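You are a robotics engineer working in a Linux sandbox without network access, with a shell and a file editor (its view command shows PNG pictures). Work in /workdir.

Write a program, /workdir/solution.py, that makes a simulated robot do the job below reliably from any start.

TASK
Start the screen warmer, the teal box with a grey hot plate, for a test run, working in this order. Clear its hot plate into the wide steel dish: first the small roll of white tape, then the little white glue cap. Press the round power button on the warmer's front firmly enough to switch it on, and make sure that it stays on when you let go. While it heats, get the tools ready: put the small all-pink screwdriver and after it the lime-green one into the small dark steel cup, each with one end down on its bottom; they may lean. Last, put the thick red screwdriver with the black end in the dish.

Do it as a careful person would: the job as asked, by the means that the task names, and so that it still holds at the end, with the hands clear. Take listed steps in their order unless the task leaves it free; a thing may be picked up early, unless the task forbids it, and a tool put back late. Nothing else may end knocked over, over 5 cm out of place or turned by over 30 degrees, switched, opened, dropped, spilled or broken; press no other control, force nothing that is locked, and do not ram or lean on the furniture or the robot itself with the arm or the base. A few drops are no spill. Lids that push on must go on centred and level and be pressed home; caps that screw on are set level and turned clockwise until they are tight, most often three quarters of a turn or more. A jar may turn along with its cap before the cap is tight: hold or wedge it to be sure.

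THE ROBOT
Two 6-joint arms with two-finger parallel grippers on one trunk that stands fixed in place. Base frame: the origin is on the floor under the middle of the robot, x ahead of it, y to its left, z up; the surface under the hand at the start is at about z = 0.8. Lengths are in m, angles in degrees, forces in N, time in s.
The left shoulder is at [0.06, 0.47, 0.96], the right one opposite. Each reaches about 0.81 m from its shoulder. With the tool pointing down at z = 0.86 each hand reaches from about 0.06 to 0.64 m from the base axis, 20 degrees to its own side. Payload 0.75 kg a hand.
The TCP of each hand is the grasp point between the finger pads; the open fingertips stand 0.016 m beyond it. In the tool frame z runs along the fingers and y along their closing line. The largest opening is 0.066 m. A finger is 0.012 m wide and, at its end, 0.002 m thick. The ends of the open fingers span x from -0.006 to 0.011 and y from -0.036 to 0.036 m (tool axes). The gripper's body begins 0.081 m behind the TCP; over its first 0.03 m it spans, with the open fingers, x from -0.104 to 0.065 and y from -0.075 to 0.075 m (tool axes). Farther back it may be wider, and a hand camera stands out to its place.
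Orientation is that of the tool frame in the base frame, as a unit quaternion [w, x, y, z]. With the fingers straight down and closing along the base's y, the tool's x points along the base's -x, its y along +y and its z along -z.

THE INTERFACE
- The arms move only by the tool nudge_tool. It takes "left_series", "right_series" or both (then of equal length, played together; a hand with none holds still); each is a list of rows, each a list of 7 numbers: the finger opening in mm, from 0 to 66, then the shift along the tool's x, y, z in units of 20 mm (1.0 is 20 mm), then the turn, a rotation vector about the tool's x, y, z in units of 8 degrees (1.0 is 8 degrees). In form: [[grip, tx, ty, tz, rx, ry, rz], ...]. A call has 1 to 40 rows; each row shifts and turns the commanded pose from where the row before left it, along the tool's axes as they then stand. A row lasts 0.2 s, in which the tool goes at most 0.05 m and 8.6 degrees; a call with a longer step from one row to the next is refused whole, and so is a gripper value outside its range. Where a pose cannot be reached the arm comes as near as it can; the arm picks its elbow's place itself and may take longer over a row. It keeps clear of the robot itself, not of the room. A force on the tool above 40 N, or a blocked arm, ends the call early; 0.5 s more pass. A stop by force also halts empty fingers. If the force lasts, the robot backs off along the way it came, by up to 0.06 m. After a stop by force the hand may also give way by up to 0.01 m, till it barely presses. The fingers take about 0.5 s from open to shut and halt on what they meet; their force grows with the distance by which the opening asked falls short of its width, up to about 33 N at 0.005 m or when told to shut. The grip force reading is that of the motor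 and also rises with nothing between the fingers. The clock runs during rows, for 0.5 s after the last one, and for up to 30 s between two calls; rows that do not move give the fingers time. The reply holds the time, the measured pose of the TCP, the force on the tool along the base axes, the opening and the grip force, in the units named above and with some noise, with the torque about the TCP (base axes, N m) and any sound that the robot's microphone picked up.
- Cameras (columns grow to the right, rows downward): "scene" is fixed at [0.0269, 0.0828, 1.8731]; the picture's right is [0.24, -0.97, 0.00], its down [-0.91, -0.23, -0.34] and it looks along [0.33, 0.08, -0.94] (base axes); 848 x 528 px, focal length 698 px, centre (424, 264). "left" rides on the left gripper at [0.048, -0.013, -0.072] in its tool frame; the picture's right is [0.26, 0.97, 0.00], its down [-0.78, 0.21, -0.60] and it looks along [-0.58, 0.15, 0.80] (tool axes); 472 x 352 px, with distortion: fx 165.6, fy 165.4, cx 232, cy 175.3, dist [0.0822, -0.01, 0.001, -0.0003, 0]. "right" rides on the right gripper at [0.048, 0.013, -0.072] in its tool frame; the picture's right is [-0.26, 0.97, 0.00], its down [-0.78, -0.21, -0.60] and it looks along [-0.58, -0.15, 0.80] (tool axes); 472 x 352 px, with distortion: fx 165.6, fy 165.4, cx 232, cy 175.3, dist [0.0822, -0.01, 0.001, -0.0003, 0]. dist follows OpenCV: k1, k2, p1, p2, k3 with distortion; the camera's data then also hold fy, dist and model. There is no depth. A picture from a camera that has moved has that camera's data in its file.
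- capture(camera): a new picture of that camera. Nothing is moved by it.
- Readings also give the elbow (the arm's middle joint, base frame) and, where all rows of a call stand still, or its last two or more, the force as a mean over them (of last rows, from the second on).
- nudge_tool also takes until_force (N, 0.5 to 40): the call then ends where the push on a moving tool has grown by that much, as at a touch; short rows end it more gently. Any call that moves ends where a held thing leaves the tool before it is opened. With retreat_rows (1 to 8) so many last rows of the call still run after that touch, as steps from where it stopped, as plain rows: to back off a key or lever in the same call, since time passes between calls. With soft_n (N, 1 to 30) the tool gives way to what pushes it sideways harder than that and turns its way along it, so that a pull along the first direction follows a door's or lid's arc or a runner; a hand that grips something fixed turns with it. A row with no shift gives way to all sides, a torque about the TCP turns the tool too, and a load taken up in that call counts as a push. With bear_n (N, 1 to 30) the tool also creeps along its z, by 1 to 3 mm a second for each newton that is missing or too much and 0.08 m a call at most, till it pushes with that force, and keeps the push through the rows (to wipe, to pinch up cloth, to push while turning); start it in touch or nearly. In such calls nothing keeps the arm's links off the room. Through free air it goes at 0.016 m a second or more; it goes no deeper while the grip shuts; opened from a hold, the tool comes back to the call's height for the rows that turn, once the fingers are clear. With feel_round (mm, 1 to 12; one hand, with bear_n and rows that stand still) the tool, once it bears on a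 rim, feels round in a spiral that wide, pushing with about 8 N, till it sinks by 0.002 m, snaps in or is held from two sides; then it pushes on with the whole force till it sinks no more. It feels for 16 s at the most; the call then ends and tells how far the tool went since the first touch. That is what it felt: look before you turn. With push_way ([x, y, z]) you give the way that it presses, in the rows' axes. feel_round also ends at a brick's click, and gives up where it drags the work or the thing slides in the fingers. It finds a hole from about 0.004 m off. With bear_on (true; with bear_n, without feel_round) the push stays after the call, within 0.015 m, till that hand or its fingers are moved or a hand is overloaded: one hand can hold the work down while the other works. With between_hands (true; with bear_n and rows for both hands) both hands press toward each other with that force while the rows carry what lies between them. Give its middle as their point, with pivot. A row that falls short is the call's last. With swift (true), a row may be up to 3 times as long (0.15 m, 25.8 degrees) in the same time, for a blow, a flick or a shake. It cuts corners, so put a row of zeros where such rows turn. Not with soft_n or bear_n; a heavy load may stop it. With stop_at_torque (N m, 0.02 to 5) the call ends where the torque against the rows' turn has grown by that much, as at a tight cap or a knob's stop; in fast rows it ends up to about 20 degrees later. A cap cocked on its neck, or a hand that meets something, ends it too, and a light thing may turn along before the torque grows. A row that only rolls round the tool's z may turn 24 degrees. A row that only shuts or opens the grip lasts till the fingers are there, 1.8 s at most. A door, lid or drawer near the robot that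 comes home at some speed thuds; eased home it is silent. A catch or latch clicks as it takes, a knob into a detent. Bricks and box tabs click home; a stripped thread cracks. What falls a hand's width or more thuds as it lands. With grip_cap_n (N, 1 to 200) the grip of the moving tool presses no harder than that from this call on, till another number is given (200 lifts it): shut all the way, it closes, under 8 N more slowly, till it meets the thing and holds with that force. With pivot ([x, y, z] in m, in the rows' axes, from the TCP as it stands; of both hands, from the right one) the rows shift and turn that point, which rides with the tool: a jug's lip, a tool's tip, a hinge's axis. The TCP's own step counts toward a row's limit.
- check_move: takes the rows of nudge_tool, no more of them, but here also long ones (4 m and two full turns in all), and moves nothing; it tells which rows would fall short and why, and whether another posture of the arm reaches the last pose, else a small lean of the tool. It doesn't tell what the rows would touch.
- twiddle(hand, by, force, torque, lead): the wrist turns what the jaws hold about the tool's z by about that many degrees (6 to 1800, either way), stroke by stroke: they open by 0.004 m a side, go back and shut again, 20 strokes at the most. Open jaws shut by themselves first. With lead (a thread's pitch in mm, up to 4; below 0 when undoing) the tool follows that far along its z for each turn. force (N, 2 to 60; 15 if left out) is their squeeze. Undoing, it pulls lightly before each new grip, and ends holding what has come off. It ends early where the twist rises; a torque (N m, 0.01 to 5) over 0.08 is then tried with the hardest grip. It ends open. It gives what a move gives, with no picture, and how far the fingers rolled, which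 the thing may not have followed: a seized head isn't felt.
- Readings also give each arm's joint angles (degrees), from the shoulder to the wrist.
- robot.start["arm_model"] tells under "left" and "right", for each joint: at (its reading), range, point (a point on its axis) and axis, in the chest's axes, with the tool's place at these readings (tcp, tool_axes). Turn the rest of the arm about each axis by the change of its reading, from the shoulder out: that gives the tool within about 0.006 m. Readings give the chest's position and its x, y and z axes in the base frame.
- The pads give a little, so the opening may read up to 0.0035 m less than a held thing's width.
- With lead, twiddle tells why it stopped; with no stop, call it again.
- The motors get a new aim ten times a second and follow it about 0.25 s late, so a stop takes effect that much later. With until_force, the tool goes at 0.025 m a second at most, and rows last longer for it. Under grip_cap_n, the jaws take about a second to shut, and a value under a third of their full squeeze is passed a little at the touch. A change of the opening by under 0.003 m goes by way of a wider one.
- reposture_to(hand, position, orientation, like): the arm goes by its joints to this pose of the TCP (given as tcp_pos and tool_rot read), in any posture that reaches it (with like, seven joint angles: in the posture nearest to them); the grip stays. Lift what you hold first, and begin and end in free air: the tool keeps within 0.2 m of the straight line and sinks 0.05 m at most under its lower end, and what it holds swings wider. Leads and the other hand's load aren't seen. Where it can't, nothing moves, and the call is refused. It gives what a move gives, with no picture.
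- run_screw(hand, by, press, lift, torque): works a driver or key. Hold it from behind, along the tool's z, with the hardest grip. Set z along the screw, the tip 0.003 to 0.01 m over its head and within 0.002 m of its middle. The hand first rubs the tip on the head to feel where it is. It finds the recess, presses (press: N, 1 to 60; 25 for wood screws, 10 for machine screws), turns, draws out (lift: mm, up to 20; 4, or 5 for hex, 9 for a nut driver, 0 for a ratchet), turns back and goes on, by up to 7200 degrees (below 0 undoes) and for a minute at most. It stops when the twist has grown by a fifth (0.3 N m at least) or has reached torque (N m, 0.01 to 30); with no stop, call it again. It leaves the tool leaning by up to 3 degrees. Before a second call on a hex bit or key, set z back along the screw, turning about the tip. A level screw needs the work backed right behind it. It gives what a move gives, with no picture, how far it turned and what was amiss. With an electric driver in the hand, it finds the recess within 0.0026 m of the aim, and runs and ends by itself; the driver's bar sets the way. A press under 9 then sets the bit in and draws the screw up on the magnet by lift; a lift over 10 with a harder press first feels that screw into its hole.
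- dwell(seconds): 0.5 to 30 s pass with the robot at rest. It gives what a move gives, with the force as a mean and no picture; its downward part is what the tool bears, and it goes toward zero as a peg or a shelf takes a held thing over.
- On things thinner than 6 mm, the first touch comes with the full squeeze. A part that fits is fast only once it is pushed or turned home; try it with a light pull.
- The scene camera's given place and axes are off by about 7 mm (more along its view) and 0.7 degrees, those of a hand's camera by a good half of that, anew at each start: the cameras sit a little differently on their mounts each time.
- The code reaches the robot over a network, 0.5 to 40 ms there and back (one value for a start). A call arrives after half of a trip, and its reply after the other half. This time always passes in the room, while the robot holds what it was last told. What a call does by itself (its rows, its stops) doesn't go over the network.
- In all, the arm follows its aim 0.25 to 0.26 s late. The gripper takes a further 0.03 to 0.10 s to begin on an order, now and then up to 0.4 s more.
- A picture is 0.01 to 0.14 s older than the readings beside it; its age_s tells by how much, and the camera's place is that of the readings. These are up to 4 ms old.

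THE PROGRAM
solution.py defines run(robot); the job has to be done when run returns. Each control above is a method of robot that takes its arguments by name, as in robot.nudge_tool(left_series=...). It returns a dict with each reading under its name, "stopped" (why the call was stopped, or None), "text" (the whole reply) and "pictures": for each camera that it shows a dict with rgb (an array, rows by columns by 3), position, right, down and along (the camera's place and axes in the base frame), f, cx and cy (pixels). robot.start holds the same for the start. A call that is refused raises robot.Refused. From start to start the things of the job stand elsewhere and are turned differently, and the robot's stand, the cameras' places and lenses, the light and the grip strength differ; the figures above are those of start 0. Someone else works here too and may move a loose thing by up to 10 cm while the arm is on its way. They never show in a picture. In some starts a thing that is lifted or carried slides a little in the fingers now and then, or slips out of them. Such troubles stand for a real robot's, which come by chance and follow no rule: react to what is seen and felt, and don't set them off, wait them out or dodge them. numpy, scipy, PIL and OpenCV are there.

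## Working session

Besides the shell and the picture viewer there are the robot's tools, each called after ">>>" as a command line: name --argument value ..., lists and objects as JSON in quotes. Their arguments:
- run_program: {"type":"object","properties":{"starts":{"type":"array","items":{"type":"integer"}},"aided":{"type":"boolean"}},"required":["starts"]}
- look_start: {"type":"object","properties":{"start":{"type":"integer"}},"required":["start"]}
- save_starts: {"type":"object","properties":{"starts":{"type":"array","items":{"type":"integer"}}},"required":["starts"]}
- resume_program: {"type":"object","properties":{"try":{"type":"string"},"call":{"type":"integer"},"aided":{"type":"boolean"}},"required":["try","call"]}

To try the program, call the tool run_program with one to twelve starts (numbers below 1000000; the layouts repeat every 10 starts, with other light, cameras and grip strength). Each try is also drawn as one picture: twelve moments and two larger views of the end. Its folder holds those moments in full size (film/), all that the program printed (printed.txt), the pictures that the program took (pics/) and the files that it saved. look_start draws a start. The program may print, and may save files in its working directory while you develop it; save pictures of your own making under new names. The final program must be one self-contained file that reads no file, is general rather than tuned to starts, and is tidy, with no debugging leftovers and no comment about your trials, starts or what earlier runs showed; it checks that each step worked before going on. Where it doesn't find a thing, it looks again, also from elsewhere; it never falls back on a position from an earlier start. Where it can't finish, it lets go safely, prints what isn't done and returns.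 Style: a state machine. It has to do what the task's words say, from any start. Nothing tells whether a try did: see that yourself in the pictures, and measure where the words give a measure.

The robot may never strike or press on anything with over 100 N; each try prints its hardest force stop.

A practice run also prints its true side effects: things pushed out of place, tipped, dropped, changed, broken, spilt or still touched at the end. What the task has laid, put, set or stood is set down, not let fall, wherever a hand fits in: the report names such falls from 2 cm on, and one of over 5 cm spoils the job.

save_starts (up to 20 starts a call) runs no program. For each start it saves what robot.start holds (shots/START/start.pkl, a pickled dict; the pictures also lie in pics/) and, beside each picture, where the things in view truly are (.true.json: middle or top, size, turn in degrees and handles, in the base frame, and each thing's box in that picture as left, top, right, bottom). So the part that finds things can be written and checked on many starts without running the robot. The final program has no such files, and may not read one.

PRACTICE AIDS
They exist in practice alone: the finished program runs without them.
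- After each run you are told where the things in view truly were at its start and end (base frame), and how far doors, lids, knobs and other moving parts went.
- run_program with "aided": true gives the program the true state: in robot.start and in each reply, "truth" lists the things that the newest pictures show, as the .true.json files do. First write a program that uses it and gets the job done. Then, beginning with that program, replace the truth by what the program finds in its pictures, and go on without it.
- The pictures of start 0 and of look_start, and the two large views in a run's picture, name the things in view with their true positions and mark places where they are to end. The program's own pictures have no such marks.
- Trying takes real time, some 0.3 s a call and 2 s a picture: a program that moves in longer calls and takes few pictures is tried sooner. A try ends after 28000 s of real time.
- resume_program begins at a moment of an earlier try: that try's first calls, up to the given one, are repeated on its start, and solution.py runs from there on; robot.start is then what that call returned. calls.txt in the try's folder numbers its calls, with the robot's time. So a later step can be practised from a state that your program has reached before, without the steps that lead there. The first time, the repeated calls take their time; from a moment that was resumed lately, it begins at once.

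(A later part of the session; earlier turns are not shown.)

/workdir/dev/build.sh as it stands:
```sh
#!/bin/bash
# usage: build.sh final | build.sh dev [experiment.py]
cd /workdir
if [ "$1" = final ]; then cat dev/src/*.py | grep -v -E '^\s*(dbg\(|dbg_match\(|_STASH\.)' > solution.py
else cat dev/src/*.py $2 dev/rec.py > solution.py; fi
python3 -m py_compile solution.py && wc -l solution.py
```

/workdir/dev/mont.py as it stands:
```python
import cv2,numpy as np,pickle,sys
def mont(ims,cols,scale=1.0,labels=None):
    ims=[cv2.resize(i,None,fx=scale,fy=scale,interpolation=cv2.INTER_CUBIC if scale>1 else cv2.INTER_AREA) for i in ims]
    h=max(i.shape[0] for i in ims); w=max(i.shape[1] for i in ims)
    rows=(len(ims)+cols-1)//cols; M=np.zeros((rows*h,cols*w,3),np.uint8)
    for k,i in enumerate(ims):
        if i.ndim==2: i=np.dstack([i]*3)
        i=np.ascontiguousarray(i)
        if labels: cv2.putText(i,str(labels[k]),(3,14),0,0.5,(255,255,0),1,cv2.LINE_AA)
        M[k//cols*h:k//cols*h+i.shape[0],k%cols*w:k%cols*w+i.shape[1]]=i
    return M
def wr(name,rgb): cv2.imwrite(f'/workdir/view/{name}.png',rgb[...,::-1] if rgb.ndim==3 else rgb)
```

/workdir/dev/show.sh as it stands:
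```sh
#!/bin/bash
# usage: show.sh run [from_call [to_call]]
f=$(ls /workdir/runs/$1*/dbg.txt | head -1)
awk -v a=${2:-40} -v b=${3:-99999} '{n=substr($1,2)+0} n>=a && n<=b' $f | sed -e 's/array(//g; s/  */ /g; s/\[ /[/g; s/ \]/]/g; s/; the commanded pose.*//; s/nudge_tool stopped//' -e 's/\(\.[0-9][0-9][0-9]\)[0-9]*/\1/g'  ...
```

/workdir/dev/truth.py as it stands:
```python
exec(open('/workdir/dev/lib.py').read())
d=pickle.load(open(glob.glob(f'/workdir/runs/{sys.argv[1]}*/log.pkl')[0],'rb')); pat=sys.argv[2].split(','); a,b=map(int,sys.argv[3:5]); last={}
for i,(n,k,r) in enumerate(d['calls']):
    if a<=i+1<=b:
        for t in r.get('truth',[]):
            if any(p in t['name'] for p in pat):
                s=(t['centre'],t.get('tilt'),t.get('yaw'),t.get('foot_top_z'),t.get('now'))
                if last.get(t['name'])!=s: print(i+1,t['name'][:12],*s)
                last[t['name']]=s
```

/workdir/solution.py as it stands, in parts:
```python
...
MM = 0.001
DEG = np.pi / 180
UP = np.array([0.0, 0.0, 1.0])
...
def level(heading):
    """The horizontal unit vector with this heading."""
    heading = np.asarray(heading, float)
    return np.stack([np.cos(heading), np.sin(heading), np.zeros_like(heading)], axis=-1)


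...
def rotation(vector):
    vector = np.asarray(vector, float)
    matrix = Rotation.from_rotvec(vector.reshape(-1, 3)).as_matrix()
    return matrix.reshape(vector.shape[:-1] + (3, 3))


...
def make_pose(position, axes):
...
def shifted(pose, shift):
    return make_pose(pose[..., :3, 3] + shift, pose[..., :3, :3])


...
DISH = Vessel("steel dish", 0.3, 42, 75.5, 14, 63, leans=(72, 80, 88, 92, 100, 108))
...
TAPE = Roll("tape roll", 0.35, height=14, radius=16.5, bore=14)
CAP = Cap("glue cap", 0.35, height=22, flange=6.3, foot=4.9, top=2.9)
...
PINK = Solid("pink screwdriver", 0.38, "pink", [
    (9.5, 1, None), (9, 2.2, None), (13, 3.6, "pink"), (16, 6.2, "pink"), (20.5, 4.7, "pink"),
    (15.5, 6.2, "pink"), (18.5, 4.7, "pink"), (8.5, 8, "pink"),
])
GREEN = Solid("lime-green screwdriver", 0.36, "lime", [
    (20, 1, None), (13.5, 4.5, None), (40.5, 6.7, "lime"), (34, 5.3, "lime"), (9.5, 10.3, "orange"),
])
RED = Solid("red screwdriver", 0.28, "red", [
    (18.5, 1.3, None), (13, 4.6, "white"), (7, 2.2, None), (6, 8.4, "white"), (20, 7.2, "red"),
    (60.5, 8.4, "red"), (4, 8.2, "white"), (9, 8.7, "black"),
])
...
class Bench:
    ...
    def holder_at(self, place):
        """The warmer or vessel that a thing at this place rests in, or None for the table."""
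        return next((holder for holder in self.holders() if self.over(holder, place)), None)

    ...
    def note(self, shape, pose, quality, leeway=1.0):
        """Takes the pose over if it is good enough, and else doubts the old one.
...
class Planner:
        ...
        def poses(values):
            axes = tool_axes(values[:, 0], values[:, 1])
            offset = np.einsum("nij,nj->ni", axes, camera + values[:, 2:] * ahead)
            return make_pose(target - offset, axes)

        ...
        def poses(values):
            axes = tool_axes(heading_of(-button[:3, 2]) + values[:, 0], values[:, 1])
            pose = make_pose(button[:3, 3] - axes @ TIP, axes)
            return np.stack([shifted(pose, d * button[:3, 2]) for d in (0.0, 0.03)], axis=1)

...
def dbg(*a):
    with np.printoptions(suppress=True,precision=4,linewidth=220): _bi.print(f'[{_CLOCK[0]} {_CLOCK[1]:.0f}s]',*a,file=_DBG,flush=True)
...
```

```bash
cd /workdir && cat > dev/inject2.py <<'E'


# ---- experiment: the program's belief is shifted, as if things had been moved while the arm was on its way
_INJ={}
def _inject(job,kind,shape):
    if not _INJ:
        r=_INJ['r']=np.random.default_rng(int(abs(job.rig.robot.start['pictures']['scene']['position'][0])*1e6))
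        ev=[('plan',t) for t in (TAPE,CAP,PINK,GREEN,RED)]; ev=[ev[i] for i in r.choice(5,3,replace=False)]
        ev+=[(k,t) for k,t in zip(('carry','put'),[(TAPE,CAP,PINK,GREEN,RED)[i] for i in r.choice(5,2,replace=False)])]
        _INJ['ev']=ev; dbg('INJECT plan',[(k,t.name) for k,t in ev])
    key=(kind,job.errand.thing)
    if key not in _INJ['ev']: return
    _INJ['ev'].remove(key); r=_INJ['r']; B=job.bench; P=B.poses[shape]
    for _ in range(200):
        d=level(r.uniform(0,2*np.pi))*r.choice([r.uniform(0.012,0.04),r.uniform(0.04,0.1)])
        if shape is DISH and np.linalg.norm((P[:3,3]+d-(0.06,0.47,0))[:2])>0.725: continue
        if isinstance(shape,Vessel) or B.holder_at(P[:3,3]+d) is B.holder_at(P[:3,3]): break
    if isinstance(shape,Vessel): B.note(shape,shifted(P,d),1.0)
    else: B.poses[shape]=make_pose(P[:3,3]+d,rotation(r.uniform(-25,25)*DEG*UP*shape.slender)@P[:3,:3])
    dbg('INJECT',kind,shape.name,d/MM)
def _wrap(name,which):
    f=getattr(Job,name)
    def g(self):
        _inject(self,name,getattr(self.errand,which)); return f(self)
    setattr(Job,name,g)
_wrap('plan','thing'); _wrap('carry','vessel'); _wrap('put','vessel')
E
cp solution.py /tmp/dev020.py; bash dev/build.sh dev dev/inject2.py
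```

```text
2400 solution.py
```

>>> run_program --starts '[250,251,253,255,256,258]' --aided true

```text
start 250: the program ran to its end; ended at 2236 s after 960 calls; force stops 0; side effects: none; picture: runs/021_start250/film.png
truly, at the start (base frame, m): tape roll middle [0.425, 0.58, 0.891], turned -90.0 degrees; steel parts dish middle [0.595, -0.019, 0.821], turned -90.0 degrees; glue cap middle [0.355, 0.58, 0.895], turned -90.0 degrees; screen warmer key middle [0.313, 0.57, 0.837], slid to -0.0 (shut 0.0, open 0.002); pink screwdriver middle [0.498, -0.232, 0.806], turned 83.0 degrees; steel rinse cup middle [0.31, 0.096, 0.826], turned -158.0 degrees; green screwdriver middle [0.383, 0.239, 0.807], turned -144.0 degrees; red screwdriver middle [0.499, 0.164, 0.808], turned -104.0 degrees; bottle cap middle [0.36, -0.494, 0.98], turned -152.0 degrees; alcohol bottle middle [0.36, -0.494, 0.893], turned -152.0 degrees; microfibre cloth middle [0.438, -0.424, 0.805], its own corners [[0.376, -0.418, 0.803], [0.391, -0.463, 0.804], [0.496, -0.44, 0.806], [0.473, -0.374, 0.803]], 44% lying open; black wrapper middle [0.437, -0.499, 0.8], its own corners [[0.399, -0.48, 0.8], [0.409, -0.534, 0.8], [0.476, -0.518, 0.8], [0.465, -0.465, 0.801]], 100% lying open; camera module middle [0.475, -0.449, 0.806], turned -115.0 degrees; broad tweezer leg middle [0.362, -0.365, 0.81], turned to -0.0 degrees (shut 0.0, open 4.0); old battery middle [0.49, -0.432, 0.802], turned -124.0 degrees; broad tweezers middle [0.36, -0.367, 0.806], turned -125.0 degrees
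truly, at the end (base frame, m): tape roll middle [0.594, 0.012, 0.821], turned 111.0 degrees; steel parts dish middle [0.593, -0.015, 0.821], turned -85.0 degrees; glue cap middle [0.563, -0.022, 0.825], turned -41.0 degrees; pink screwdriver middle [0.32, 0.099, 0.842], turned 64.0 degrees; steel rinse cup middle [0.31, 0.096, 0.826], turned -159.0 degrees; green screwdriver middle [0.356, 0.158, 0.829], turned 144.0 degrees; red screwdriver middle [0.499, 0.164, 0.808], turned -104.0 degrees; screen warmer middle [0.39, 0.65, 0.842], turned -90.0 degrees; alcohol bottle middle [0.36, -0.494, 0.893], turned -152.0 degrees; main board middle [0.35, -0.83, 0.801], turned -78.0 degrees; screen warmer cord middle [0.366, 0.913, 0.81]; red lead middle [0.476, -0.598, 0.805]; pliers middle [0.35, -0.958, 0.808], turned -10.0 degrees; black wrapper middle [0.437, -0.499, 0.8], its own corners [[0.399, -0.48, 0.8], [0.409, -0.534, 0.8], [0.476, -0.518, 0.8], [0.465, -0.465, 0.801]], 100% lying open
truly, parts that move: screen warmer key slides from 0 (shut) to 2 (open) mm: -0 at the start, -0 to 1.5 on the way, -0 at the end; broad tweezer leg turns from 0 (shut) to 4 (open) degrees: -0 at the start, -0 to -0 on the way, -0 at the end; green swivel cap turns from 0 (shut) to 360 (open) degrees: 0 at the start, -5.6 to 0.1 on the way, -5.6 at the end; gold swivel cap turns from 0 (shut) to 360 (open) degrees: 0.1 at the start, 0.1 to 0.1 on the way, 0.1 at the end; red swivel cap turns from 0 (shut) to 360 (open) degrees: -0 at the start, -0 to -0 on the way, -0 at the end; fine tweezer leg turns from 0 (shut) to 6 (open) degrees: -0 at the start, -0 to -0 on the way, -0 at the end; pink swivel cap turns from 0 (shut) to 360 (open) degrees: -0 at the start, -0.1 to 124.9 on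 the way, 124.9 at the end; battery starter key slides from 0 (shut) to 2 (open) mm: -0 at the start, -0 to -0 on the way, -0 at the end
Setback while trying to put the tape roll in the dish: the tape roll is no longer where it was
Setback while trying to put the pink screwdriver in the cup: the pink screwdriver is no longer where it was
Setback while trying to put the lime-green screwdriver in the cup: the lime-green screwdriver is not seen resting in the steel cup
Setback while trying to put the lime-green screwdriver in the cup: the lime-green screwdriver is not to be seen
Setback while trying to put the lime-green screwdriver in the cup: the lime-green screwdriver is not to be seen
Setback while trying to put the lime-green screwdriver in the cup: the lime-green screwdriver is not to be seen
Setback while trying to put the lime-green screwdriver in the cup: the lime-green screwdriver is not to be seen
Setback while trying to put the lime-green screwdriver in the cup: the lime-green screwdriver is not to be seen
Setback while trying to put the lime-green screwdriver in the cup: the lime-green screwdriver is not to be seen
Setback while trying to put the lime-green screwdriver in the cup: the lime-green screwdriver is not to be seen
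Setback while trying to put the lime-green screwdriver in the cup: the lime-green screwdriver is not to be seen
Setback while trying to put the lime-green screwdriver in the cup: the lime-green screwdriver is not to be seen
Not done: put the lime-green screwdriver in the cup; put the red screwdriver in the dish.

start 251: the program ran to its end; ended at 965 s after 446 calls; force stops 0; side effects: none; picture: runs/021_start251/film.png
truly, at the start (base frame, m): tape roll middle [0.425, 0.58, 0.891], turned -90.0 degrees; steel parts dish middle [0.595, -0.019, 0.821], turned -90.0 degrees; glue cap middle [0.355, 0.58, 0.895], turned -90.0 degrees; pink screwdriver middle [0.498, -0.232, 0.806], turned 83.0 degrees; steel rinse cup middle [0.426, 0.064, 0.826], turned 59.0 degrees; green screwdriver middle [0.383, 0.239, 0.807], turned -144.0 degrees; red screwdriver middle [0.499, 0.164, 0.808], turned -104.0 degrees; bottle cap middle [0.36, -0.494, 0.98], turned -152.0 degrees; alcohol bottle middle [0.36, -0.494, 0.893], turned -152.0 degrees; microfibre cloth middle [0.438, -0.424, 0.805], its own corners [[0.376, -0.418, 0.803], [0.391, -0.463, 0.804], [0.496, -0.44, 0.806], [0.473, -0.374, 0.803]], 44% lying open; black wrapper middle [0.437, -0.499, 0.8], its own corners [[0.399, -0.48, 0.8], [0.409, -0.534, 0.8], [0.476, -0.518, 0.8], [0.465, -0.465, 0.801]], 100% lying open; camera module middle [0.475, -0.449, 0.806], turned -115.0 degrees; broad tweezer leg middle [0.362, -0.365, 0.81], turned to -0.0 degrees (shut 0.0, open 4.0); old battery middle [0.49, -0.432, 0.802], turned -124.0 degrees; broad tweezers middle [0.36, -0.367, 0.806], turned -125.0 degrees; fine tweezers middle [0.429, -0.351, 0.804], turned -19.0 degrees
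truly, at the end (base frame, m): tape roll middle [0.578, -0.013, 0.821], turned 95.0 degrees; steel parts dish middle [0.594, -0.018, 0.821], turned -90.0 degrees; glue cap middle [0.576, 0.016, 0.825], turned 138.0 degrees; screen warmer key middle [0.313, 0.57, 0.837], slid to -0.0 (shut 0.0, open 0.002); pink screwdriver middle [0.443, 0.06, 0.842], turned 170.0 degrees; steel rinse cup middle [0.451, 0.068, 0.826], turned 53.0 degrees; green screwdriver middle [0.466, 0.075, 0.846], turned 40.0 degrees; red screwdriver middle [0.615, -0.033, 0.835], turned -81.0 degrees; bottle cap middle [0.36, -0.494, 0.98], turned -152.0 degrees; screen warmer middle [0.39, 0.65, 0.842], turned -90.0 degrees; alcohol bottle middle [0.36, -0.494, 0.893], turned -152.0 degrees; main board middle [0.35, -0.83, 0.801], turned -78.0 degrees; screen warmer cord middle [0.366, 0.913, 0.81]; red lead middle [0.476, -0.598, 0.805]; pliers middle [0.35, -0.958, 0.808], turned -10.0 degrees; black wrapper middle [0.437, -0.499, 0.8], its own corners [[0.399, -0.48, 0.8], [0.409, -0.534, 0.8], [0.476, -0.518, 0.8], [0.465, -0.465, 0.801]], 100% lying open
truly, parts that move: broad tweezer leg turns from 0 (shut) to 4 (open) degrees: -0 at the start, -0 to -0 on the way, -0 at the end; gold swivel cap turns from 0 (shut) to 360 (open) degrees: 0.1 at the start, 0.1 to 0.1 on the way, 0.1 at the end; green swivel cap turns from 0 (shut) to 360 (open) degrees: 0 at the start, 0 to 1 on the way, 0.8 at the end; red swivel cap turns from 0 (shut) to 360 (open) degrees: -0 at the start, -0 to 1.3 on the way, 0.6 at the end; fine tweezer leg turns from 0 (shut) to 6 (open) degrees: -0 at the start, -0 to -0 on the way, -0 at the end; pink swivel cap turns from 0 (shut) to 360 (open) degrees: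 -0 at the start, -0 to 2.1 on the way, 0.5 at the end; battery starter key slides from 0 (shut) to 2 (open) mm: -0 at the start, -0 to -0 on the way, -0 at the end; screen warmer key slides from 0 (shut) to 2 (open) mm: -0 at the start, -0 to 1.5 on the way, -0 at the end
Setback while trying to put the tape roll in the dish: the tape roll is no longer where it was
Setback while trying to put the glue cap in the dish: the glue cap is no longer where it was
Setback while trying to put the pink screwdriver in the cup: the pink screwdriver is not seen resting in the steel cup
Setback while trying to put the red screwdriver in the dish: the red screwdriver is no longer where it was
The job is done.

start 253: the program ran to its end; ended at 950 s after 428 calls; force stops 0; side effects: none; picture: runs/021_start253/film.png
truly, at the start (base frame, m): tape roll middle [0.425, 0.58, 0.891], turned -90.0 degrees; steel parts dish middle [0.595, -0.019, 0.821], turned -90.0 degrees; glue cap middle [0.355, 0.58, 0.895], turned -90.0 degrees; screen warmer key middle [0.313, 0.57, 0.837], slid to -0.0 (shut 0.0, open 0.002); pink screwdriver middle [0.498, -0.232, 0.806], turned 83.0 degrees; steel rinse cup middle [0.374, 0.125, 0.826], turned 124.0 degrees; green screwdriver middle [0.383, 0.239, 0.807], turned -144.0 degrees; red screwdriver middle [0.499, 0.163, 0.808], turned -104.0 degrees; screen film middle [0.344, -0.078, 0.811], turned -172.0 degrees; opened phone middle [0.344, -0.075, 0.807], turned 8.0 degrees; pry pick middle [0.371, -0.057, 0.802], turned -80.0 degrees; green swivel cap middle [0.336, 0.204, 0.81], turned to 0.0 degrees (shut 0.0, open 360.0); speaker mesh middle [0.323, -0.188, 0.803], turned -142.0 degrees; silicone repair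 mat middle [0.378, -0.163, 0.802], turned -90.0 degrees; phone back cover middle [0.48, -0.077, 0.808], turned 94.0 degrees; red swivel cap middle [0.43, 0.18, 0.809], turned to -0.0 degrees (shut 0.0, open 360.0)
truly, at the end (base frame, m): tape roll middle [0.569, -0.015, 0.821], turned 118.0 degrees; steel parts dish middle [0.593, -0.016, 0.821], turned -88.0 degrees; glue cap middle [0.593, 0.015, 0.825], turned -10.0 degrees; screen warmer key middle [0.313, 0.57, 0.837], slid to -0.0 (shut 0.0, open 0.002); pink screwdriver middle [0.397, 0.123, 0.842], turned 8.0 degrees; steel rinse cup middle [0.387, 0.115, 0.826], turned 126.0 degrees; green screwdriver middle [0.376, 0.105, 0.846], turned -110.0 degrees; red screwdriver middle [0.595, -0.043, 0.835], turned 137.0 degrees; screen warmer middle [0.39, 0.65, 0.842], turned -90.0 degrees; alcohol bottle middle [0.36, -0.494, 0.893], turned -152.0 degrees; main board middle [0.35, -0.83, 0.801], turned -78.0 degrees; screen warmer cord middle [0.366, 0.912, 0.81]; pliers middle [0.349, -0.958, 0.808], turned -10.0 degrees; red lead middle [0.476, -0.598, 0.805]; black wrapper middle [0.437, -0.499, 0.8], its own corners [[0.398, -0.48, 0.8], [0.409, -0.534, 0.8], [0.476, -0.518, 0.8], [0.465, -0.465, 0.801]], 100% lying open
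truly, parts that move: screen warmer key slides from 0 (shut) to 2 (open) mm: -0 at the start, -0 to 1.5 on the way, -0 at the end; green swivel cap turns from 0 (shut) to 360 (open) degrees: 0 at the start, 0 to 2 on the way, 2 at the end; red swivel cap turns from 0 (shut) to 360 (open) degrees: -0 at the start, -0 to 7 on the way, 6.7 at the end; gold swivel cap turns from 0 (shut) to 360 (open) degrees: 0.1 at the start, 0.1 to 0.1 on the way, 0.1 at the end; broad tweezer leg turns from 0 (shut) to 4 (open) degrees: -0 at the start, -0 to -0 on the way, -0 at the end; fine tweezer leg turns from 0 (shut) to 6 (open) degrees: -0 at the start, -0 to -0 on the way, -0 at the end; pink swivel cap turns from 0 (shut) to 360 (open) degrees: -0 at the start, -0 to 2 on the way, 1.5 at the end; battery starter key slides from 0 (shut) to 2 (open) mm: -0 at the start, -0 to -0 on the way, -0 at the end
Setback while trying to put the tape roll in the dish: the tape roll is no longer where it was
Setback while trying to put the pink screwdriver in the cup: the pink screwdriver is not seen resting in the steel cup
Setback while trying to put the lime-green screwdriver in the cup: the lime-green screwdriver is no longer where it was
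Setback while trying to put the red screwdriver in the dish: the red screwdriver is no longer where it was
The job is done.

start 255: the program ran to its end; ended at 837 s after 378 calls; force stops 0; side effects: none; picture: runs/021_start255/film.png
truly, at the start (base frame, m): tape roll middle [0.425, 0.58, 0.891], turned -90.0 degrees; steel parts dish middle [0.595, -0.019, 0.821], turned -90.0 degrees; glue cap middle [0.355, 0.58, 0.895], turned -90.0 degrees; screen warmer key middle [0.313, 0.57, 0.837], slid to -0.0 (shut 0.0, open 0.002); pink screwdriver middle [0.498, -0.232, 0.806], turned 83.0 degrees; steel rinse cup middle [0.336, 0.101, 0.826], turned -19.0 degrees; green screwdriver middle [0.383, 0.239, 0.807], turned -144.0 degrees; red screwdriver middle [0.499, 0.164, 0.808], turned -104.0 degrees; bottle cap middle [0.36, -0.494, 0.98], turned -152.0 degrees; alcohol bottle middle [0.36, -0.494, 0.893], turned -152.0 degrees; microfibre cloth middle [0.438, -0.424, 0.805], its own corners [[0.376, -0.418, 0.803], [0.391, -0.463, 0.804], [0.496, -0.44, 0.806], [0.473, -0.374, 0.803]], 44% lying open; black wrapper middle [0.437, -0.499, 0.8], its own corners [[0.399, -0.48, 0.8], [0.409, -0.534, 0.8], [0.476, -0.518, 0.8], [0.465, -0.465, 0.801]], 100% lying open; camera module middle [0.475, -0.449, 0.806], turned -115.0 degrees; broad tweezer leg middle [0.362, -0.365, 0.81], turned to -0.0 degrees (shut 0.0, open 4.0); old battery middle [0.49, -0.432, 0.802], turned -124.0 degrees; broad tweezers middle [0.36, -0.367, 0.806], turned -125.0 degrees
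truly, at the end (base frame, m): tape roll middle [0.564, -0.027, 0.821], turned 119.0 degrees; steel parts dish middle [0.594, -0.018, 0.821], turned -91.0 degrees; glue cap middle [0.593, 0.015, 0.825], turned -34.0 degrees; screen warmer key middle [0.313, 0.57, 0.837], slid to -0.0 (shut 0.0, open 0.002); pink screwdriver middle [0.341, 0.114, 0.843], turned 48.0 degrees; steel rinse cup middle [0.336, 0.101, 0.826], turned -19.0 degrees; green screwdriver middle [0.336, 0.087, 0.845], turned -95.0 degrees; red screwdriver middle [0.605, -0.045, 0.835], turned 146.0 degrees; bottle cap middle [0.36, -0.494, 0.98], turned -152.0 degrees; screen warmer middle [0.39, 0.65, 0.842], turned -90.0 degrees; alcohol bottle middle [0.36, -0.494, 0.893], turned -152.0 degrees; main board middle [0.35, -0.83, 0.801], turned -78.0 degrees; screen warmer cord middle [0.366, 0.913, 0.81]; red lead middle [0.476, -0.598, 0.805]; pliers middle [0.35, -0.958, 0.808], turned -10.0 degrees; black wrapper middle [0.437, -0.499, 0.8], its own corners [[0.399, -0.48, 0.8], [0.409, -0.534, 0.8], [0.476, -0.518, 0.8], [0.465, -0.465, 0.801]], 100% lying open
truly, parts that move: screen warmer key slides from 0 (shut) to 2 (open) mm: -0 at the start, -0 to 1.5 on the way, -0 at the end; broad tweezer leg turns from 0 (shut) to 4 (open) degrees: -0 at the start, -0 to -0 on the way, -0 at the end; gold swivel cap turns from 0 (shut) to 360 (open) degrees: 0.1 at the start, 0.1 to 0.1 on the way, 0.1 at the end; green swivel cap turns from 0 (shut) to 360 (open) degrees: 0 at the start, 0 to 0 on the way, -0 at the end; red swivel cap turns from 0 (shut) to 360 (open) degrees: -0 at the start, -0.5 to 7.5 on the way, 7.5 at the end; fine tweezer leg turns from 0 (shut) to 6 (open) degrees: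 -0 at the start, -0 to -0 on the way, -0 at the end; pink swivel cap turns from 0 (shut) to 360 (open) degrees: -0 at the start, -0 to 1.9 on the way, 1.8 at the end; battery starter key slides from 0 (shut) to 2 (open) mm: -0 at the start, -0 to -0 on the way, -0 at the end
Setback while trying to put the tape roll in the dish: the steel dish is no longer where it was
Setback while trying to put the glue cap in the dish: the glue cap is no longer where it was
Setback while trying to put the lime-green screwdriver in the cup: the lime-green screwdriver is no longer where it was
Setback while trying to put the red screwdriver in the dish: the red screwdriver is no longer where it was
The job is done.

start 256: the program ran to its end; ended at 953 s after 443 calls; force stops 0; side effects: none; picture: runs/021_start256/film.png
truly, at the start (base frame, m): tape roll middle [0.425, 0.58, 0.891], turned -90.0 degrees; steel parts dish middle [0.595, -0.019, 0.821], turned -90.0 degrees; glue cap middle [0.355, 0.58, 0.895], turned -90.0 degrees; screen warmer key middle [0.313, 0.57, 0.837], slid to -0.0 (shut 0.0, open 0.002); pink screwdriver middle [0.498, -0.232, 0.806], turned 83.0 degrees; steel rinse cup middle [0.336, 0.089, 0.826], turned -140.0 degrees; green screwdriver middle [0.383, 0.239, 0.807], turned -144.0 degrees; red screwdriver middle [0.499, 0.164, 0.808], turned -104.0 degrees; bottle cap middle [0.36, -0.494, 0.98], turned -152.0 degrees; alcohol bottle middle [0.36, -0.494, 0.893], turned -152.0 degrees; microfibre cloth middle [0.438, -0.424, 0.805], its own corners [[0.376, -0.418, 0.803], [0.391, -0.463, 0.804], [0.496, -0.44, 0.806], [0.473, -0.374, 0.803]], 44% lying open; black wrapper middle [0.437, -0.499, 0.8], its own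 corners [[0.399, -0.48, 0.8], [0.409, -0.534, 0.8], [0.476, -0.518, 0.8], [0.465, -0.465, 0.801]], 100% lying open; camera module middle [0.475, -0.449, 0.806], turned -115.0 degrees; broad tweezer leg middle [0.362, -0.365, 0.81], turned to -0.0 degrees (shut 0.0, open 4.0); old battery middle [0.49, -0.432, 0.802], turned -124.0 degrees; broad tweezers middle [0.36, -0.367, 0.806], turned -125.0 degrees
truly, at the end (base frame, m): tape roll middle [0.586, 0.0, 0.821], turned -75.0 degrees; steel parts dish middle [0.594, -0.019, 0.821], turned -91.0 degrees; screen warmer key middle [0.314, 0.57, 0.837], slid to -0.0 (shut 0.0, open 0.002); pink screwdriver middle [0.335, 0.076, 0.843], turned -104.0 degrees; steel rinse cup middle [0.336, 0.089, 0.826], turned -140.0 degrees; green screwdriver middle [0.321, 0.086, 0.846], turned -118.0 degrees; red screwdriver middle [0.621, -0.027, 0.835], turned 76.0 degrees; bottle cap middle [0.36, -0.494, 0.98], turned -152.0 degrees; screen warmer middle [0.39, 0.65, 0.842], turned -90.0 degrees; alcohol bottle middle [0.36, -0.494, 0.893], turned -152.0 degrees; main board middle [0.35, -0.83, 0.801], turned -78.0 degrees; screen warmer cord middle [0.366, 0.913, 0.81]; red lead middle [0.476, -0.598, 0.805]; black wrapper middle [0.437, -0.499, 0.8], its own corners [[0.399, -0.48, 0.8], [0.409, -0.534, 0.8], [0.476, -0.518, 0.8], [0.465, -0.465, 0.801]], 100% lying open; pliers middle [0.35, -0.958, 0.808], turned -10.0 degrees
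truly, parts that move: screen warmer key slides from 0 (shut) to 2 (open) mm: -0 at the start, -0 to 1.5 on the way, -0 at the end; broad tweezer leg turns from 0 (shut) to 4 (open) degrees: -0 at the start, -0 to -0 on the way, -0 at the end; gold swivel cap turns from 0 (shut) to 360 (open) degrees: 0.1 at the start, 0.1 to 0.1 on the way, 0.1 at the end; green swivel cap turns from 0 (shut) to 360 (open) degrees: 0 at the start, 0 to 2 on the way, 2 at the end; red swivel cap turns from 0 (shut) to 360 (open) degrees: -0 at the start, -10.2 to 0.6 on the way, -10.2 at the end; fine tweezer leg turns from 0 (shut) to 6 (open) degrees: -0 at the start, -0 to -0 on the way, -0 at the end; pink swivel cap turns from 0 (shut) to 360 (open) degrees: -0 at the start, -0 to 4 on the way, 3.6 at the end; battery starter key slides from 0 (shut) to 2 (open) mm: -0 at the start, -0 to -0 on the way, -0 at the end
Setback while trying to put the tape roll in the dish: the tape roll is no longer where it was
Setback while trying to switch the warmer on: the warmer did not stay on
Setback while trying to put the pink screwdriver in the cup: the pink screwdriver is no longer where it was
Setback while trying to put the pink screwdriver in the cup: the pink screwdriver is not seen resting in the steel cup
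The job is done.

start 258: the program ran to its end; ended at 946 s after 418 calls; force stops 0; side effects: none; picture: runs/021_start258/film.png
truly, at the start (base frame, m): tape roll middle [0.425, 0.58, 0.891], turned -90.0 degrees; steel parts dish middle [0.595, -0.019, 0.821], turned -90.0 degrees; glue cap middle [0.355, 0.58, 0.895], turned -90.0 degrees; screen warmer key middle [0.313, 0.57, 0.837], slid to -0.0 (shut 0.0, open 0.002); pink screwdriver middle [0.498, -0.232, 0.806], turned 83.0 degrees; steel rinse cup middle [0.383, 0.126, 0.826], turned -5.0 degrees; green screwdriver middle [0.383, 0.239, 0.807], turned -144.0 degrees; red screwdriver middle [0.499, 0.163, 0.808], turned -104.0 degrees; screen film middle [0.344, -0.078, 0.811], turned -172.0 degrees; opened phone middle [0.344, -0.075, 0.807], turned 8.0 degrees; green swivel cap middle [0.336, 0.204, 0.81], turned to 0.0 degrees (shut 0.0, open 360.0); speaker mesh middle [0.323, -0.188, 0.803], turned -142.0 degrees; silicone repair mat middle [0.378, -0.163, 0.802], turned -90.0 degrees; phone back cover middle [0.48, -0.077, 0.808], turned 94.0 degrees; gold screwdriver middle [0.431, 0.33, 0.806], turned 11.0 degrees; red swivel cap middle [0.43, 0.18, 0.809], turned to -0.0 degrees (shut 0.0, open 360.0)
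truly, at the end (base frame, m): tape roll middle [0.591, -0.001, 0.821], turned 67.0 degrees; steel parts dish middle [0.595, -0.019, 0.821], turned -90.0 degrees; glue cap middle [0.563, -0.004, 0.825], turned 41.0 degrees; screen warmer key middle [0.314, 0.57, 0.837], slid to -0.0 (shut 0.0, open 0.002); pink screwdriver middle [0.401, 0.156, 0.843], turned -33.0 degrees; steel rinse cup middle [0.392, 0.145, 0.826], turned -19.0 degrees; green screwdriver middle [0.385, 0.133, 0.845], turned -134.0 degrees; red screwdriver middle [0.621, -0.022, 0.835], turned -52.0 degrees; bottle cap middle [0.36, -0.494, 0.98], turned -152.0 degrees; alcohol bottle middle [0.36, -0.494, 0.893], turned -152.0 degrees; screen warmer middle [0.39, 0.65, 0.842], turned -90.0 degrees; main board middle [0.35, -0.83, 0.801], turned -78.0 degrees; screen warmer cord middle [0.366, 0.913, 0.81]; red lead middle [0.476, -0.598, 0.805]; pliers middle [0.349, -0.958, 0.808], turned -10.0 degrees; black wrapper middle [0.437, -0.499, 0.8], its own corners [[0.398, -0.48, 0.8], [0.409, -0.534, 0.8], [0.476, -0.518, 0.8], [0.465, -0.465, 0.801]], 100% lying open
truly, parts that move: screen warmer key slides from 0 (shut) to 2 (open) mm: -0 at the start, -0 to 1.5 on the way, -0 at the end; green swivel cap turns from 0 (shut) to 360 (open) degrees: 0 at the start, 0 to 2.9 on the way, 2.8 at the end; red swivel cap turns from 0 (shut) to 360 (open) degrees: -0 at the start, -6.7 to -0 on the way, -5.8 at the end; gold swivel cap turns from 0 (shut) to 360 (open) degrees: 0.1 at the start, 0.1 to 0.1 on the way, 0.1 at the end; broad tweezer leg turns from 0 (shut) to 4 (open) degrees: -0 at the start, -0 to -0 on the way, -0 at the end; fine tweezer leg turns from 0 (shut) to 6 (open) degrees: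 -0 at the start, -0 to -0 on the way, -0 at the end; pink swivel cap turns from 0 (shut) to 360 (open) degrees: -0 at the start, -0.2 to 0.2 on the way, -0.2 at the end; battery starter key slides from 0 (shut) to 2 (open) mm: -0 at the start, -0 to -0 on the way, -0 at the end
Setback while trying to switch the warmer on: the warmer did not stay on
Setback while trying to put the lime-green screwdriver in the cup: the lime-green screwdriver is not seen resting in the steel cup
Setback while trying to put the red screwdriver in the dish: the red screwdriver is no longer where it was
The job is done.
```

```bash
cd /workdir; for s in 250 251 253 255 256 258; do echo == $s; grep -A40 -E "INJECT (put|carry)" runs/021_start$s/dbg.txt | awk '/INJECT (put|carry)/{p=1;n=0} p&&/INJECT (put|carry)|gone\?|follow steel|SETBACK|CHECK|touch/{print; if(/CHECK|SETBACK/)p=0}' | sed -e 's/  */ /g; s/\(\.[0-9]\)[0-9][0-9][0-9]*/\1/g' | cut -c1-110; done; python3 dev/truth.py 021_start250 "green screwdriver" 250 330 | tail -5
```

```text
== 250
[219 490s] INJECT carry steel cup [-10.6 6.3 0. ]
[223 496s] follow steel cup 0.57 [10.0 -7.2 -0.8] 74
[232 515s] touch [-1.1 -0.9 -4.6] [1.2 4. 4.4]
[238 523s] ===== CHECK pink screwdriver
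[271 613s] INJECT put steel cup [31.2 60.6 0. ]
[281 633s] touch [ 0.7 -0.4 -1.2 ] [ 3.5 -2. 5.2]
[286 640s] ===== CHECK lime-green screwdriver
== 251
[85 219s] INJECT carry steel dish [ 1.7 65.4 0. ]
[89 224s] follow steel dish 0.06 [-4.8 -5.0 -0.1 ] 36
[92 226s] follow steel dish 0.63 [-0.1 0.2 -0.1] 38
[95 233s] gone? steel dish 0.51 41
[102 243s] touch [-1.6 -1.9 0.8] [ 7.7 -7.7 6.9]
[107 251s] ===== CHECK tape roll
[223 501s] INJECT put steel cup [-27.7 -10.7 0. ]
[230 517s] touch [ 0.2 0.7 -0.1 ] [2.4 2. 5.8]
[235 525s] ===== CHECK pink screwdriver
== 253
[84 222s] INJECT carry steel dish [-9.2 30.4 0. ]
[88 227s] follow steel dish 0.09 [5.0 5.3 0.2] 36
[91 229s] follow steel dish 0.61 [ 0.1 -0.9 0.3] 38
[94 236s] gone? steel dish 0.53 41
[100 246s] touch [-0.1 0.5 -0.1] [-6.2 7.8 5.6]
[105 254s] ===== CHECK tape roll
[203 466s] INJECT put steel cup [ -3.7 -98.1 0. ]
[212 480s] touch [-1.4 -0.7 -0.7] [0.1 2.3 5.1]
[217 487s] ===== CHECK pink screwdriver
== 255
[66 173s] INJECT put steel dish [-13.5 22.2 0. ]
[69 180s] gone? steel dish 0.15 31
[69 180s] SETBACK the steel dish is no longer where it was
[141 339s] INJECT carry steel dish [24.0 66.6 0. ]
[144 348s] follow steel dish 0.05 [ 0.1 -2.5 0.8 ] 56
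[147 350s] follow steel dish 0.61 [-0.8 -0.2 -0.2] 58
[149 358s] gone? steel dish 0.44 60
[155 369s] touch [-0.6 -0.9 -0.1] [ 5.8 -2.9 4. ]
[160 376s] ===== CHECK glue cap
== 256
[96 241s] INJECT carry steel dish [-29.1 -8.6 0. ]
[100 248s] follow steel dish 0.09 [-2.2 -1.2 -0.5] 43
[103 249s] follow steel dish 0.57 [-0.1 0.0 -0.0] 45
[106 256s] gone? steel dish 0.55 48
[114 267s] touch [-0.5 -0.5 -0.9 ] [ 3.3 -2.9 4.7]
[119 275s] ===== CHECK tape roll
[257 551s] INJECT put steel cup [16.7 48.4 0. ]
[265 565s] touch [ 0.0 -0.2 0.0] [1.7 5.9 5. ]
[270 572s] ===== CHECK pink screwdriver
== 258
[62 172s] INJECT carry steel dish [16.8 66.7 0. ]
[66 176s] follow steel dish 0.08 [-0.3 3.1 -1.2] 28
[69 179s] follow steel dish 0.61 [-0.5 0.0 -0.2] 30
[72 186s] gone? steel dish 0.53 33
[75 193s] touch [-0.7 0.5 -2.1] [-16.4 12.3 4.1]
[81 203s] ===== CHECK tape roll
[253 562s] INJECT put steel cup [ 3.3 -17.3 0. ]
[260 578s] touch [-0.3 2.6 -4.9] [ 2.5 -3.7 8.9]
[266 586s] ===== CHECK lime-green screwdriver
278 green screwd [0.336, 0.134, 0.89] 137 -116.0 [0.846, 0.934] None
279 green screwd [0.339, 0.138, 0.87] 137 -116.0 [0.826, 0.915] None
280 green screwd [0.339, 0.139, 0.865] 137 -116.0 [0.821, 0.909] None
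281 green screwd [0.341, 0.142, 0.85] 137 -116.0 [0.805, 0.894] None
283 green screwd [0.356, 0.158, 0.829] 122 144.0 [0.795, 0.864] None
```

```bash
cd /workdir && n=$(grep "CHECK lime" runs/021_start250/dbg.txt | head -1 | sed 's/^\[\([0-9]*\) .*/\1/'); bash dev/show.sh 021_start250 $n $((n+85)) 'viewpoint|moved|step|screen warmer|steel dish|pink|gone' | head -40; cat dev/lib.py | head -50; cat dev/replay.py
```

```text
[286 640s] ===== CHECK lime-green screwdriver
[293 649s] match steel cup on None 0.39 ([0.310, 0.096, 0.825]), [0., 0., 1.])) [92, 93, 94]
[293 649s] in place steel cup 0.07 [-3.577 -3.205 5.440]
[298 659s] match steel cup on None 0.41 ([0.310, 0.097, 0.825]), [0., 0., 1.])) [93, 95, 96, 97]
[298 659s] in place steel cup 0.07 [-3.581 -3.068 5.346]
[298 659s] match lime-green screwdriver on steel cup 0.07 ([0.321, 0.118, 0.842]), [0.21, 0.71, 0.67])) [92, 93, 95, 96]
[298 659s] CHECK missing ['lime-green screwdriver']
[302 670s] match lime-green screwdriver on steel cup 0.07 ([0.328 , 0.105, 0.848]), [0.61, 0.34, 0.72])) [95, 96, 98, 99]
[302 670s] CHECK missing ['lime-green screwdriver']
[306 677s] match lime-green screwdriver on steel cup 0.06 ([0.328, 0.105, 0.847]), [0.62, 0.35, 0.7])) [98, 99, 100, 101]
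[306 677s] CHECK missing ['lime-green screwdriver']
[306 677s] SETBACK the lime-green screwdriver is not seen resting in the steel cup
[306 677s] ===== RECOVER lime-green screwdriver
[311 685s] ===== NEXT lime-green screwdriver
[312 685s] ===== FIND lime-green screwdriver
[317 696s] match lime-green screwdriver on steel cup 0.0 None [103, 104, 105]
[317 696s] match lime-green screwdriver on None 0.3 ([0.357, 0.158, 0.814]), [-0.57, -0.82, 0.03])) [103, 104, 105]
[322 708s] match lime-green screwdriver on None 0.21 ([0.368, 0.148 , 0.808]), [-0.34, -0.94, 0.06])) [104, 106, 107, 108]
[322 708s] match lime-green screwdriver on steel cup 0.07 ([0.319, 0.119, 0.843]), [0.52, 0.56, 0.65])) [104, 106, 107, 108]
[324 716s] match lime-green screwdriver on steel cup 0.0 None [109]
[324 716s] match lime-green screwdriver on None 0.55 ([0.352, 0.152, 0.808]), [-0.59, -0.8 , 0.04])) [109]
[329 728s] match lime-green screwdriver on None 0.31 ([0.362, 0.139, 0.810]), [-0.32, -0.95, 0.05])) [110, 111, 112]
[329 728s] match lime-green screwdriver on steel cup 0.0 None [110, 111, 112]
[334 740s] match lime-green screwdriver on None 0.27 ([0.361, 0.150, 0.817]), [-0.3 , -0.95, 0.03])) [111, 113, 114, 115]
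[334 740s] match lime-green screwdriver on steel cup 0.07 ([0.322, 0.11 , 0.848]), [0.38, 0.58, 0.72])) [111, 113, 114, 115]
[368 820s] match lime-green screwdriver on None 0.3 ([0.353, 0.153, 0.817]), [-0.57, -0.82, -0.02])) [128, 129, 130, 131]
[368 820s] match lime-green screwdriver on steel cup 0.0 None [128, 129, 130, 131]
import glob,pickle,sys,json
sys.path.insert(0,'/workdir/dev')
from mont import mont,wr
for f in sorted(glob.glob('/workdir/dev/src/*.py')): exec(compile(open(f).read(),f,'exec'))
np.set_printoptions(suppress=True,precision=4,linewidth=200)
def dbg(*a): pass
dbg_match=dbg; _STASH=[]; _VIEWS=[]
def load(run):
    d=pickle.load(open(glob.glob(f'/workdir/runs/{run}*/log.pkl'.replace('/*/','/'))[0],'rb')); vs=[]
    for x in d['views']:
        v=View.__new__(View); v.__dict__.update(x['view']); h,w=v.rgb.shape[:2]
        v.clear=np.unpackbits(v.clear)[:h*w].reshape(h,w).astype(np.float32); v.readings=x['readings']; v.call=x['call']; v.cal=x['cal']; vs.append(v)
    class Rb: start=d['start']
    rig=Rig(Rb); rig.calibration.values=vs[-1].cal.copy() if vs else 0
    for v in vs: v.pose=rig.calibration.camera_pose(v)
    return d,vs,rig
def shown(v,gamma=0.8):
    im=(255*(v.rgb/255.)**gamma).astype(np.uint8); e=cv2.morphologyEx((v.clear>0.5).astype(np.uint8),cv2.MORPH_GRADIENT,np.ones((2,2)))>0; im[e]=(255,0,255); return im
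def dots(im,v,P,col=(0,255,0),s=1):
    for u in v.project(np.reshape(P,(-1,3))):
        if u[0]>-500: cv2.circle(im,(int(round((u[0]+.5)*s-.5)),int(round((u[1]+.5)*s-.5))),1,col,-1)
    return im
def plane(v,o,a,b,w,h,res,tick=10,gamma=0.7):
    u,t=np.meshgrid(np.arange(-w/2,w/2,res),np.arange(-h/2,h/2,res)); P=np.array(o)+u[...,None]*np.array(a)+t[...,None]*np.array(b)
    uv=v.project(P).astype(np.float32); im=cv2.remap(v.rgb,uv[...,0],uv[...,1],cv2.INTER_CUBIC)
    im=(255*(im/255.)**gamma).astype(np.uint8)
    if tick:
      for i in range(-20,21):
        for j in range(-20,21):
            cv2.circle(im,(int(round((w/2+i*tick/1000)/res)),int(round((h/2+j*tick/1000)/res))),2 if i==0 or j==0 else 1,(0,255,255) if i and j else (255,255,0),-1)
    return im
def handpose(rig,v,side):
    rig.readings=v.readings; return rig.arms[side].pose
exec(open('/workdir/dev/lib.py').read())
exec(open('/workdir/dev/pt.py').read())
SH={s.name:s for s in (WARMER,DISH,CUP,TAPE,CAP,PINK,GREEN,RED)}
def bench_at(d,vs,last_view):
    B=Bench(); B.first_view=vs[0]; B.table=0.8
    for name,pose,q,idx in d['stash']:
        if idx and max(idx)>last_view: break
        if name in SH and pose is not None and (q>=SH[name].least_merit or q==-1): B.poses[SH[name]]=pose
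    return B
def report(T):
    P=T.planner; tools,depth=T.grasp_poses(T.grasp[None]); held=T.held(tools,T.grasp[None]); st=T.place_stops(T.placement[None],held)[0]
    def o(p): return f'tilt {180-lean_of(p)/DEG:.0f} zhead {heading_of(p[:3,2])/DEG:.0f} xhead {heading_of(-p[:3,0])/DEG:.0f} yslope {np.arcsin(p[2,1])/DEG:.0f} m {P.chain.margin(P.chain.inverse(p))/DEG:.0f} bend {P.chain.bend(P.chain.inverse(p))/DEG:.0f}'
    print('   grasp s',round((T.grasp[0]+T.thing.length/2)*1e3),'ang',round(T.grasp[1]/DEG),'depth',(depth*1e3).round(1),o(tools[0]),'room',(P.room(tools,T.opening(GRASP_GAP),T.thing)*1e3).round())
    print('   place',(T.placement*[1e3,1e3,57.3,57.3,57.3]).round(),o(st[0]),'room',(P.room(st,T.opening(RELEASE_GAP),T.thing)*1e3).round(),'m',round((P.chain.margin(P.chain.inverse(st))/DEG).min()),end='')
    pl=T.placed(T.placement[None])[0,0]; sk=carry(pl,T.thing.skin)
    print('   wall',round(T.bench.distance(sk,[T.vessel])*1e3),'others',round(T.bench.distance(sk,P.others(T.thing,T.vessel))*1e3),'placing',T.placing_cost(held[0]).round(2))
    return pl
```

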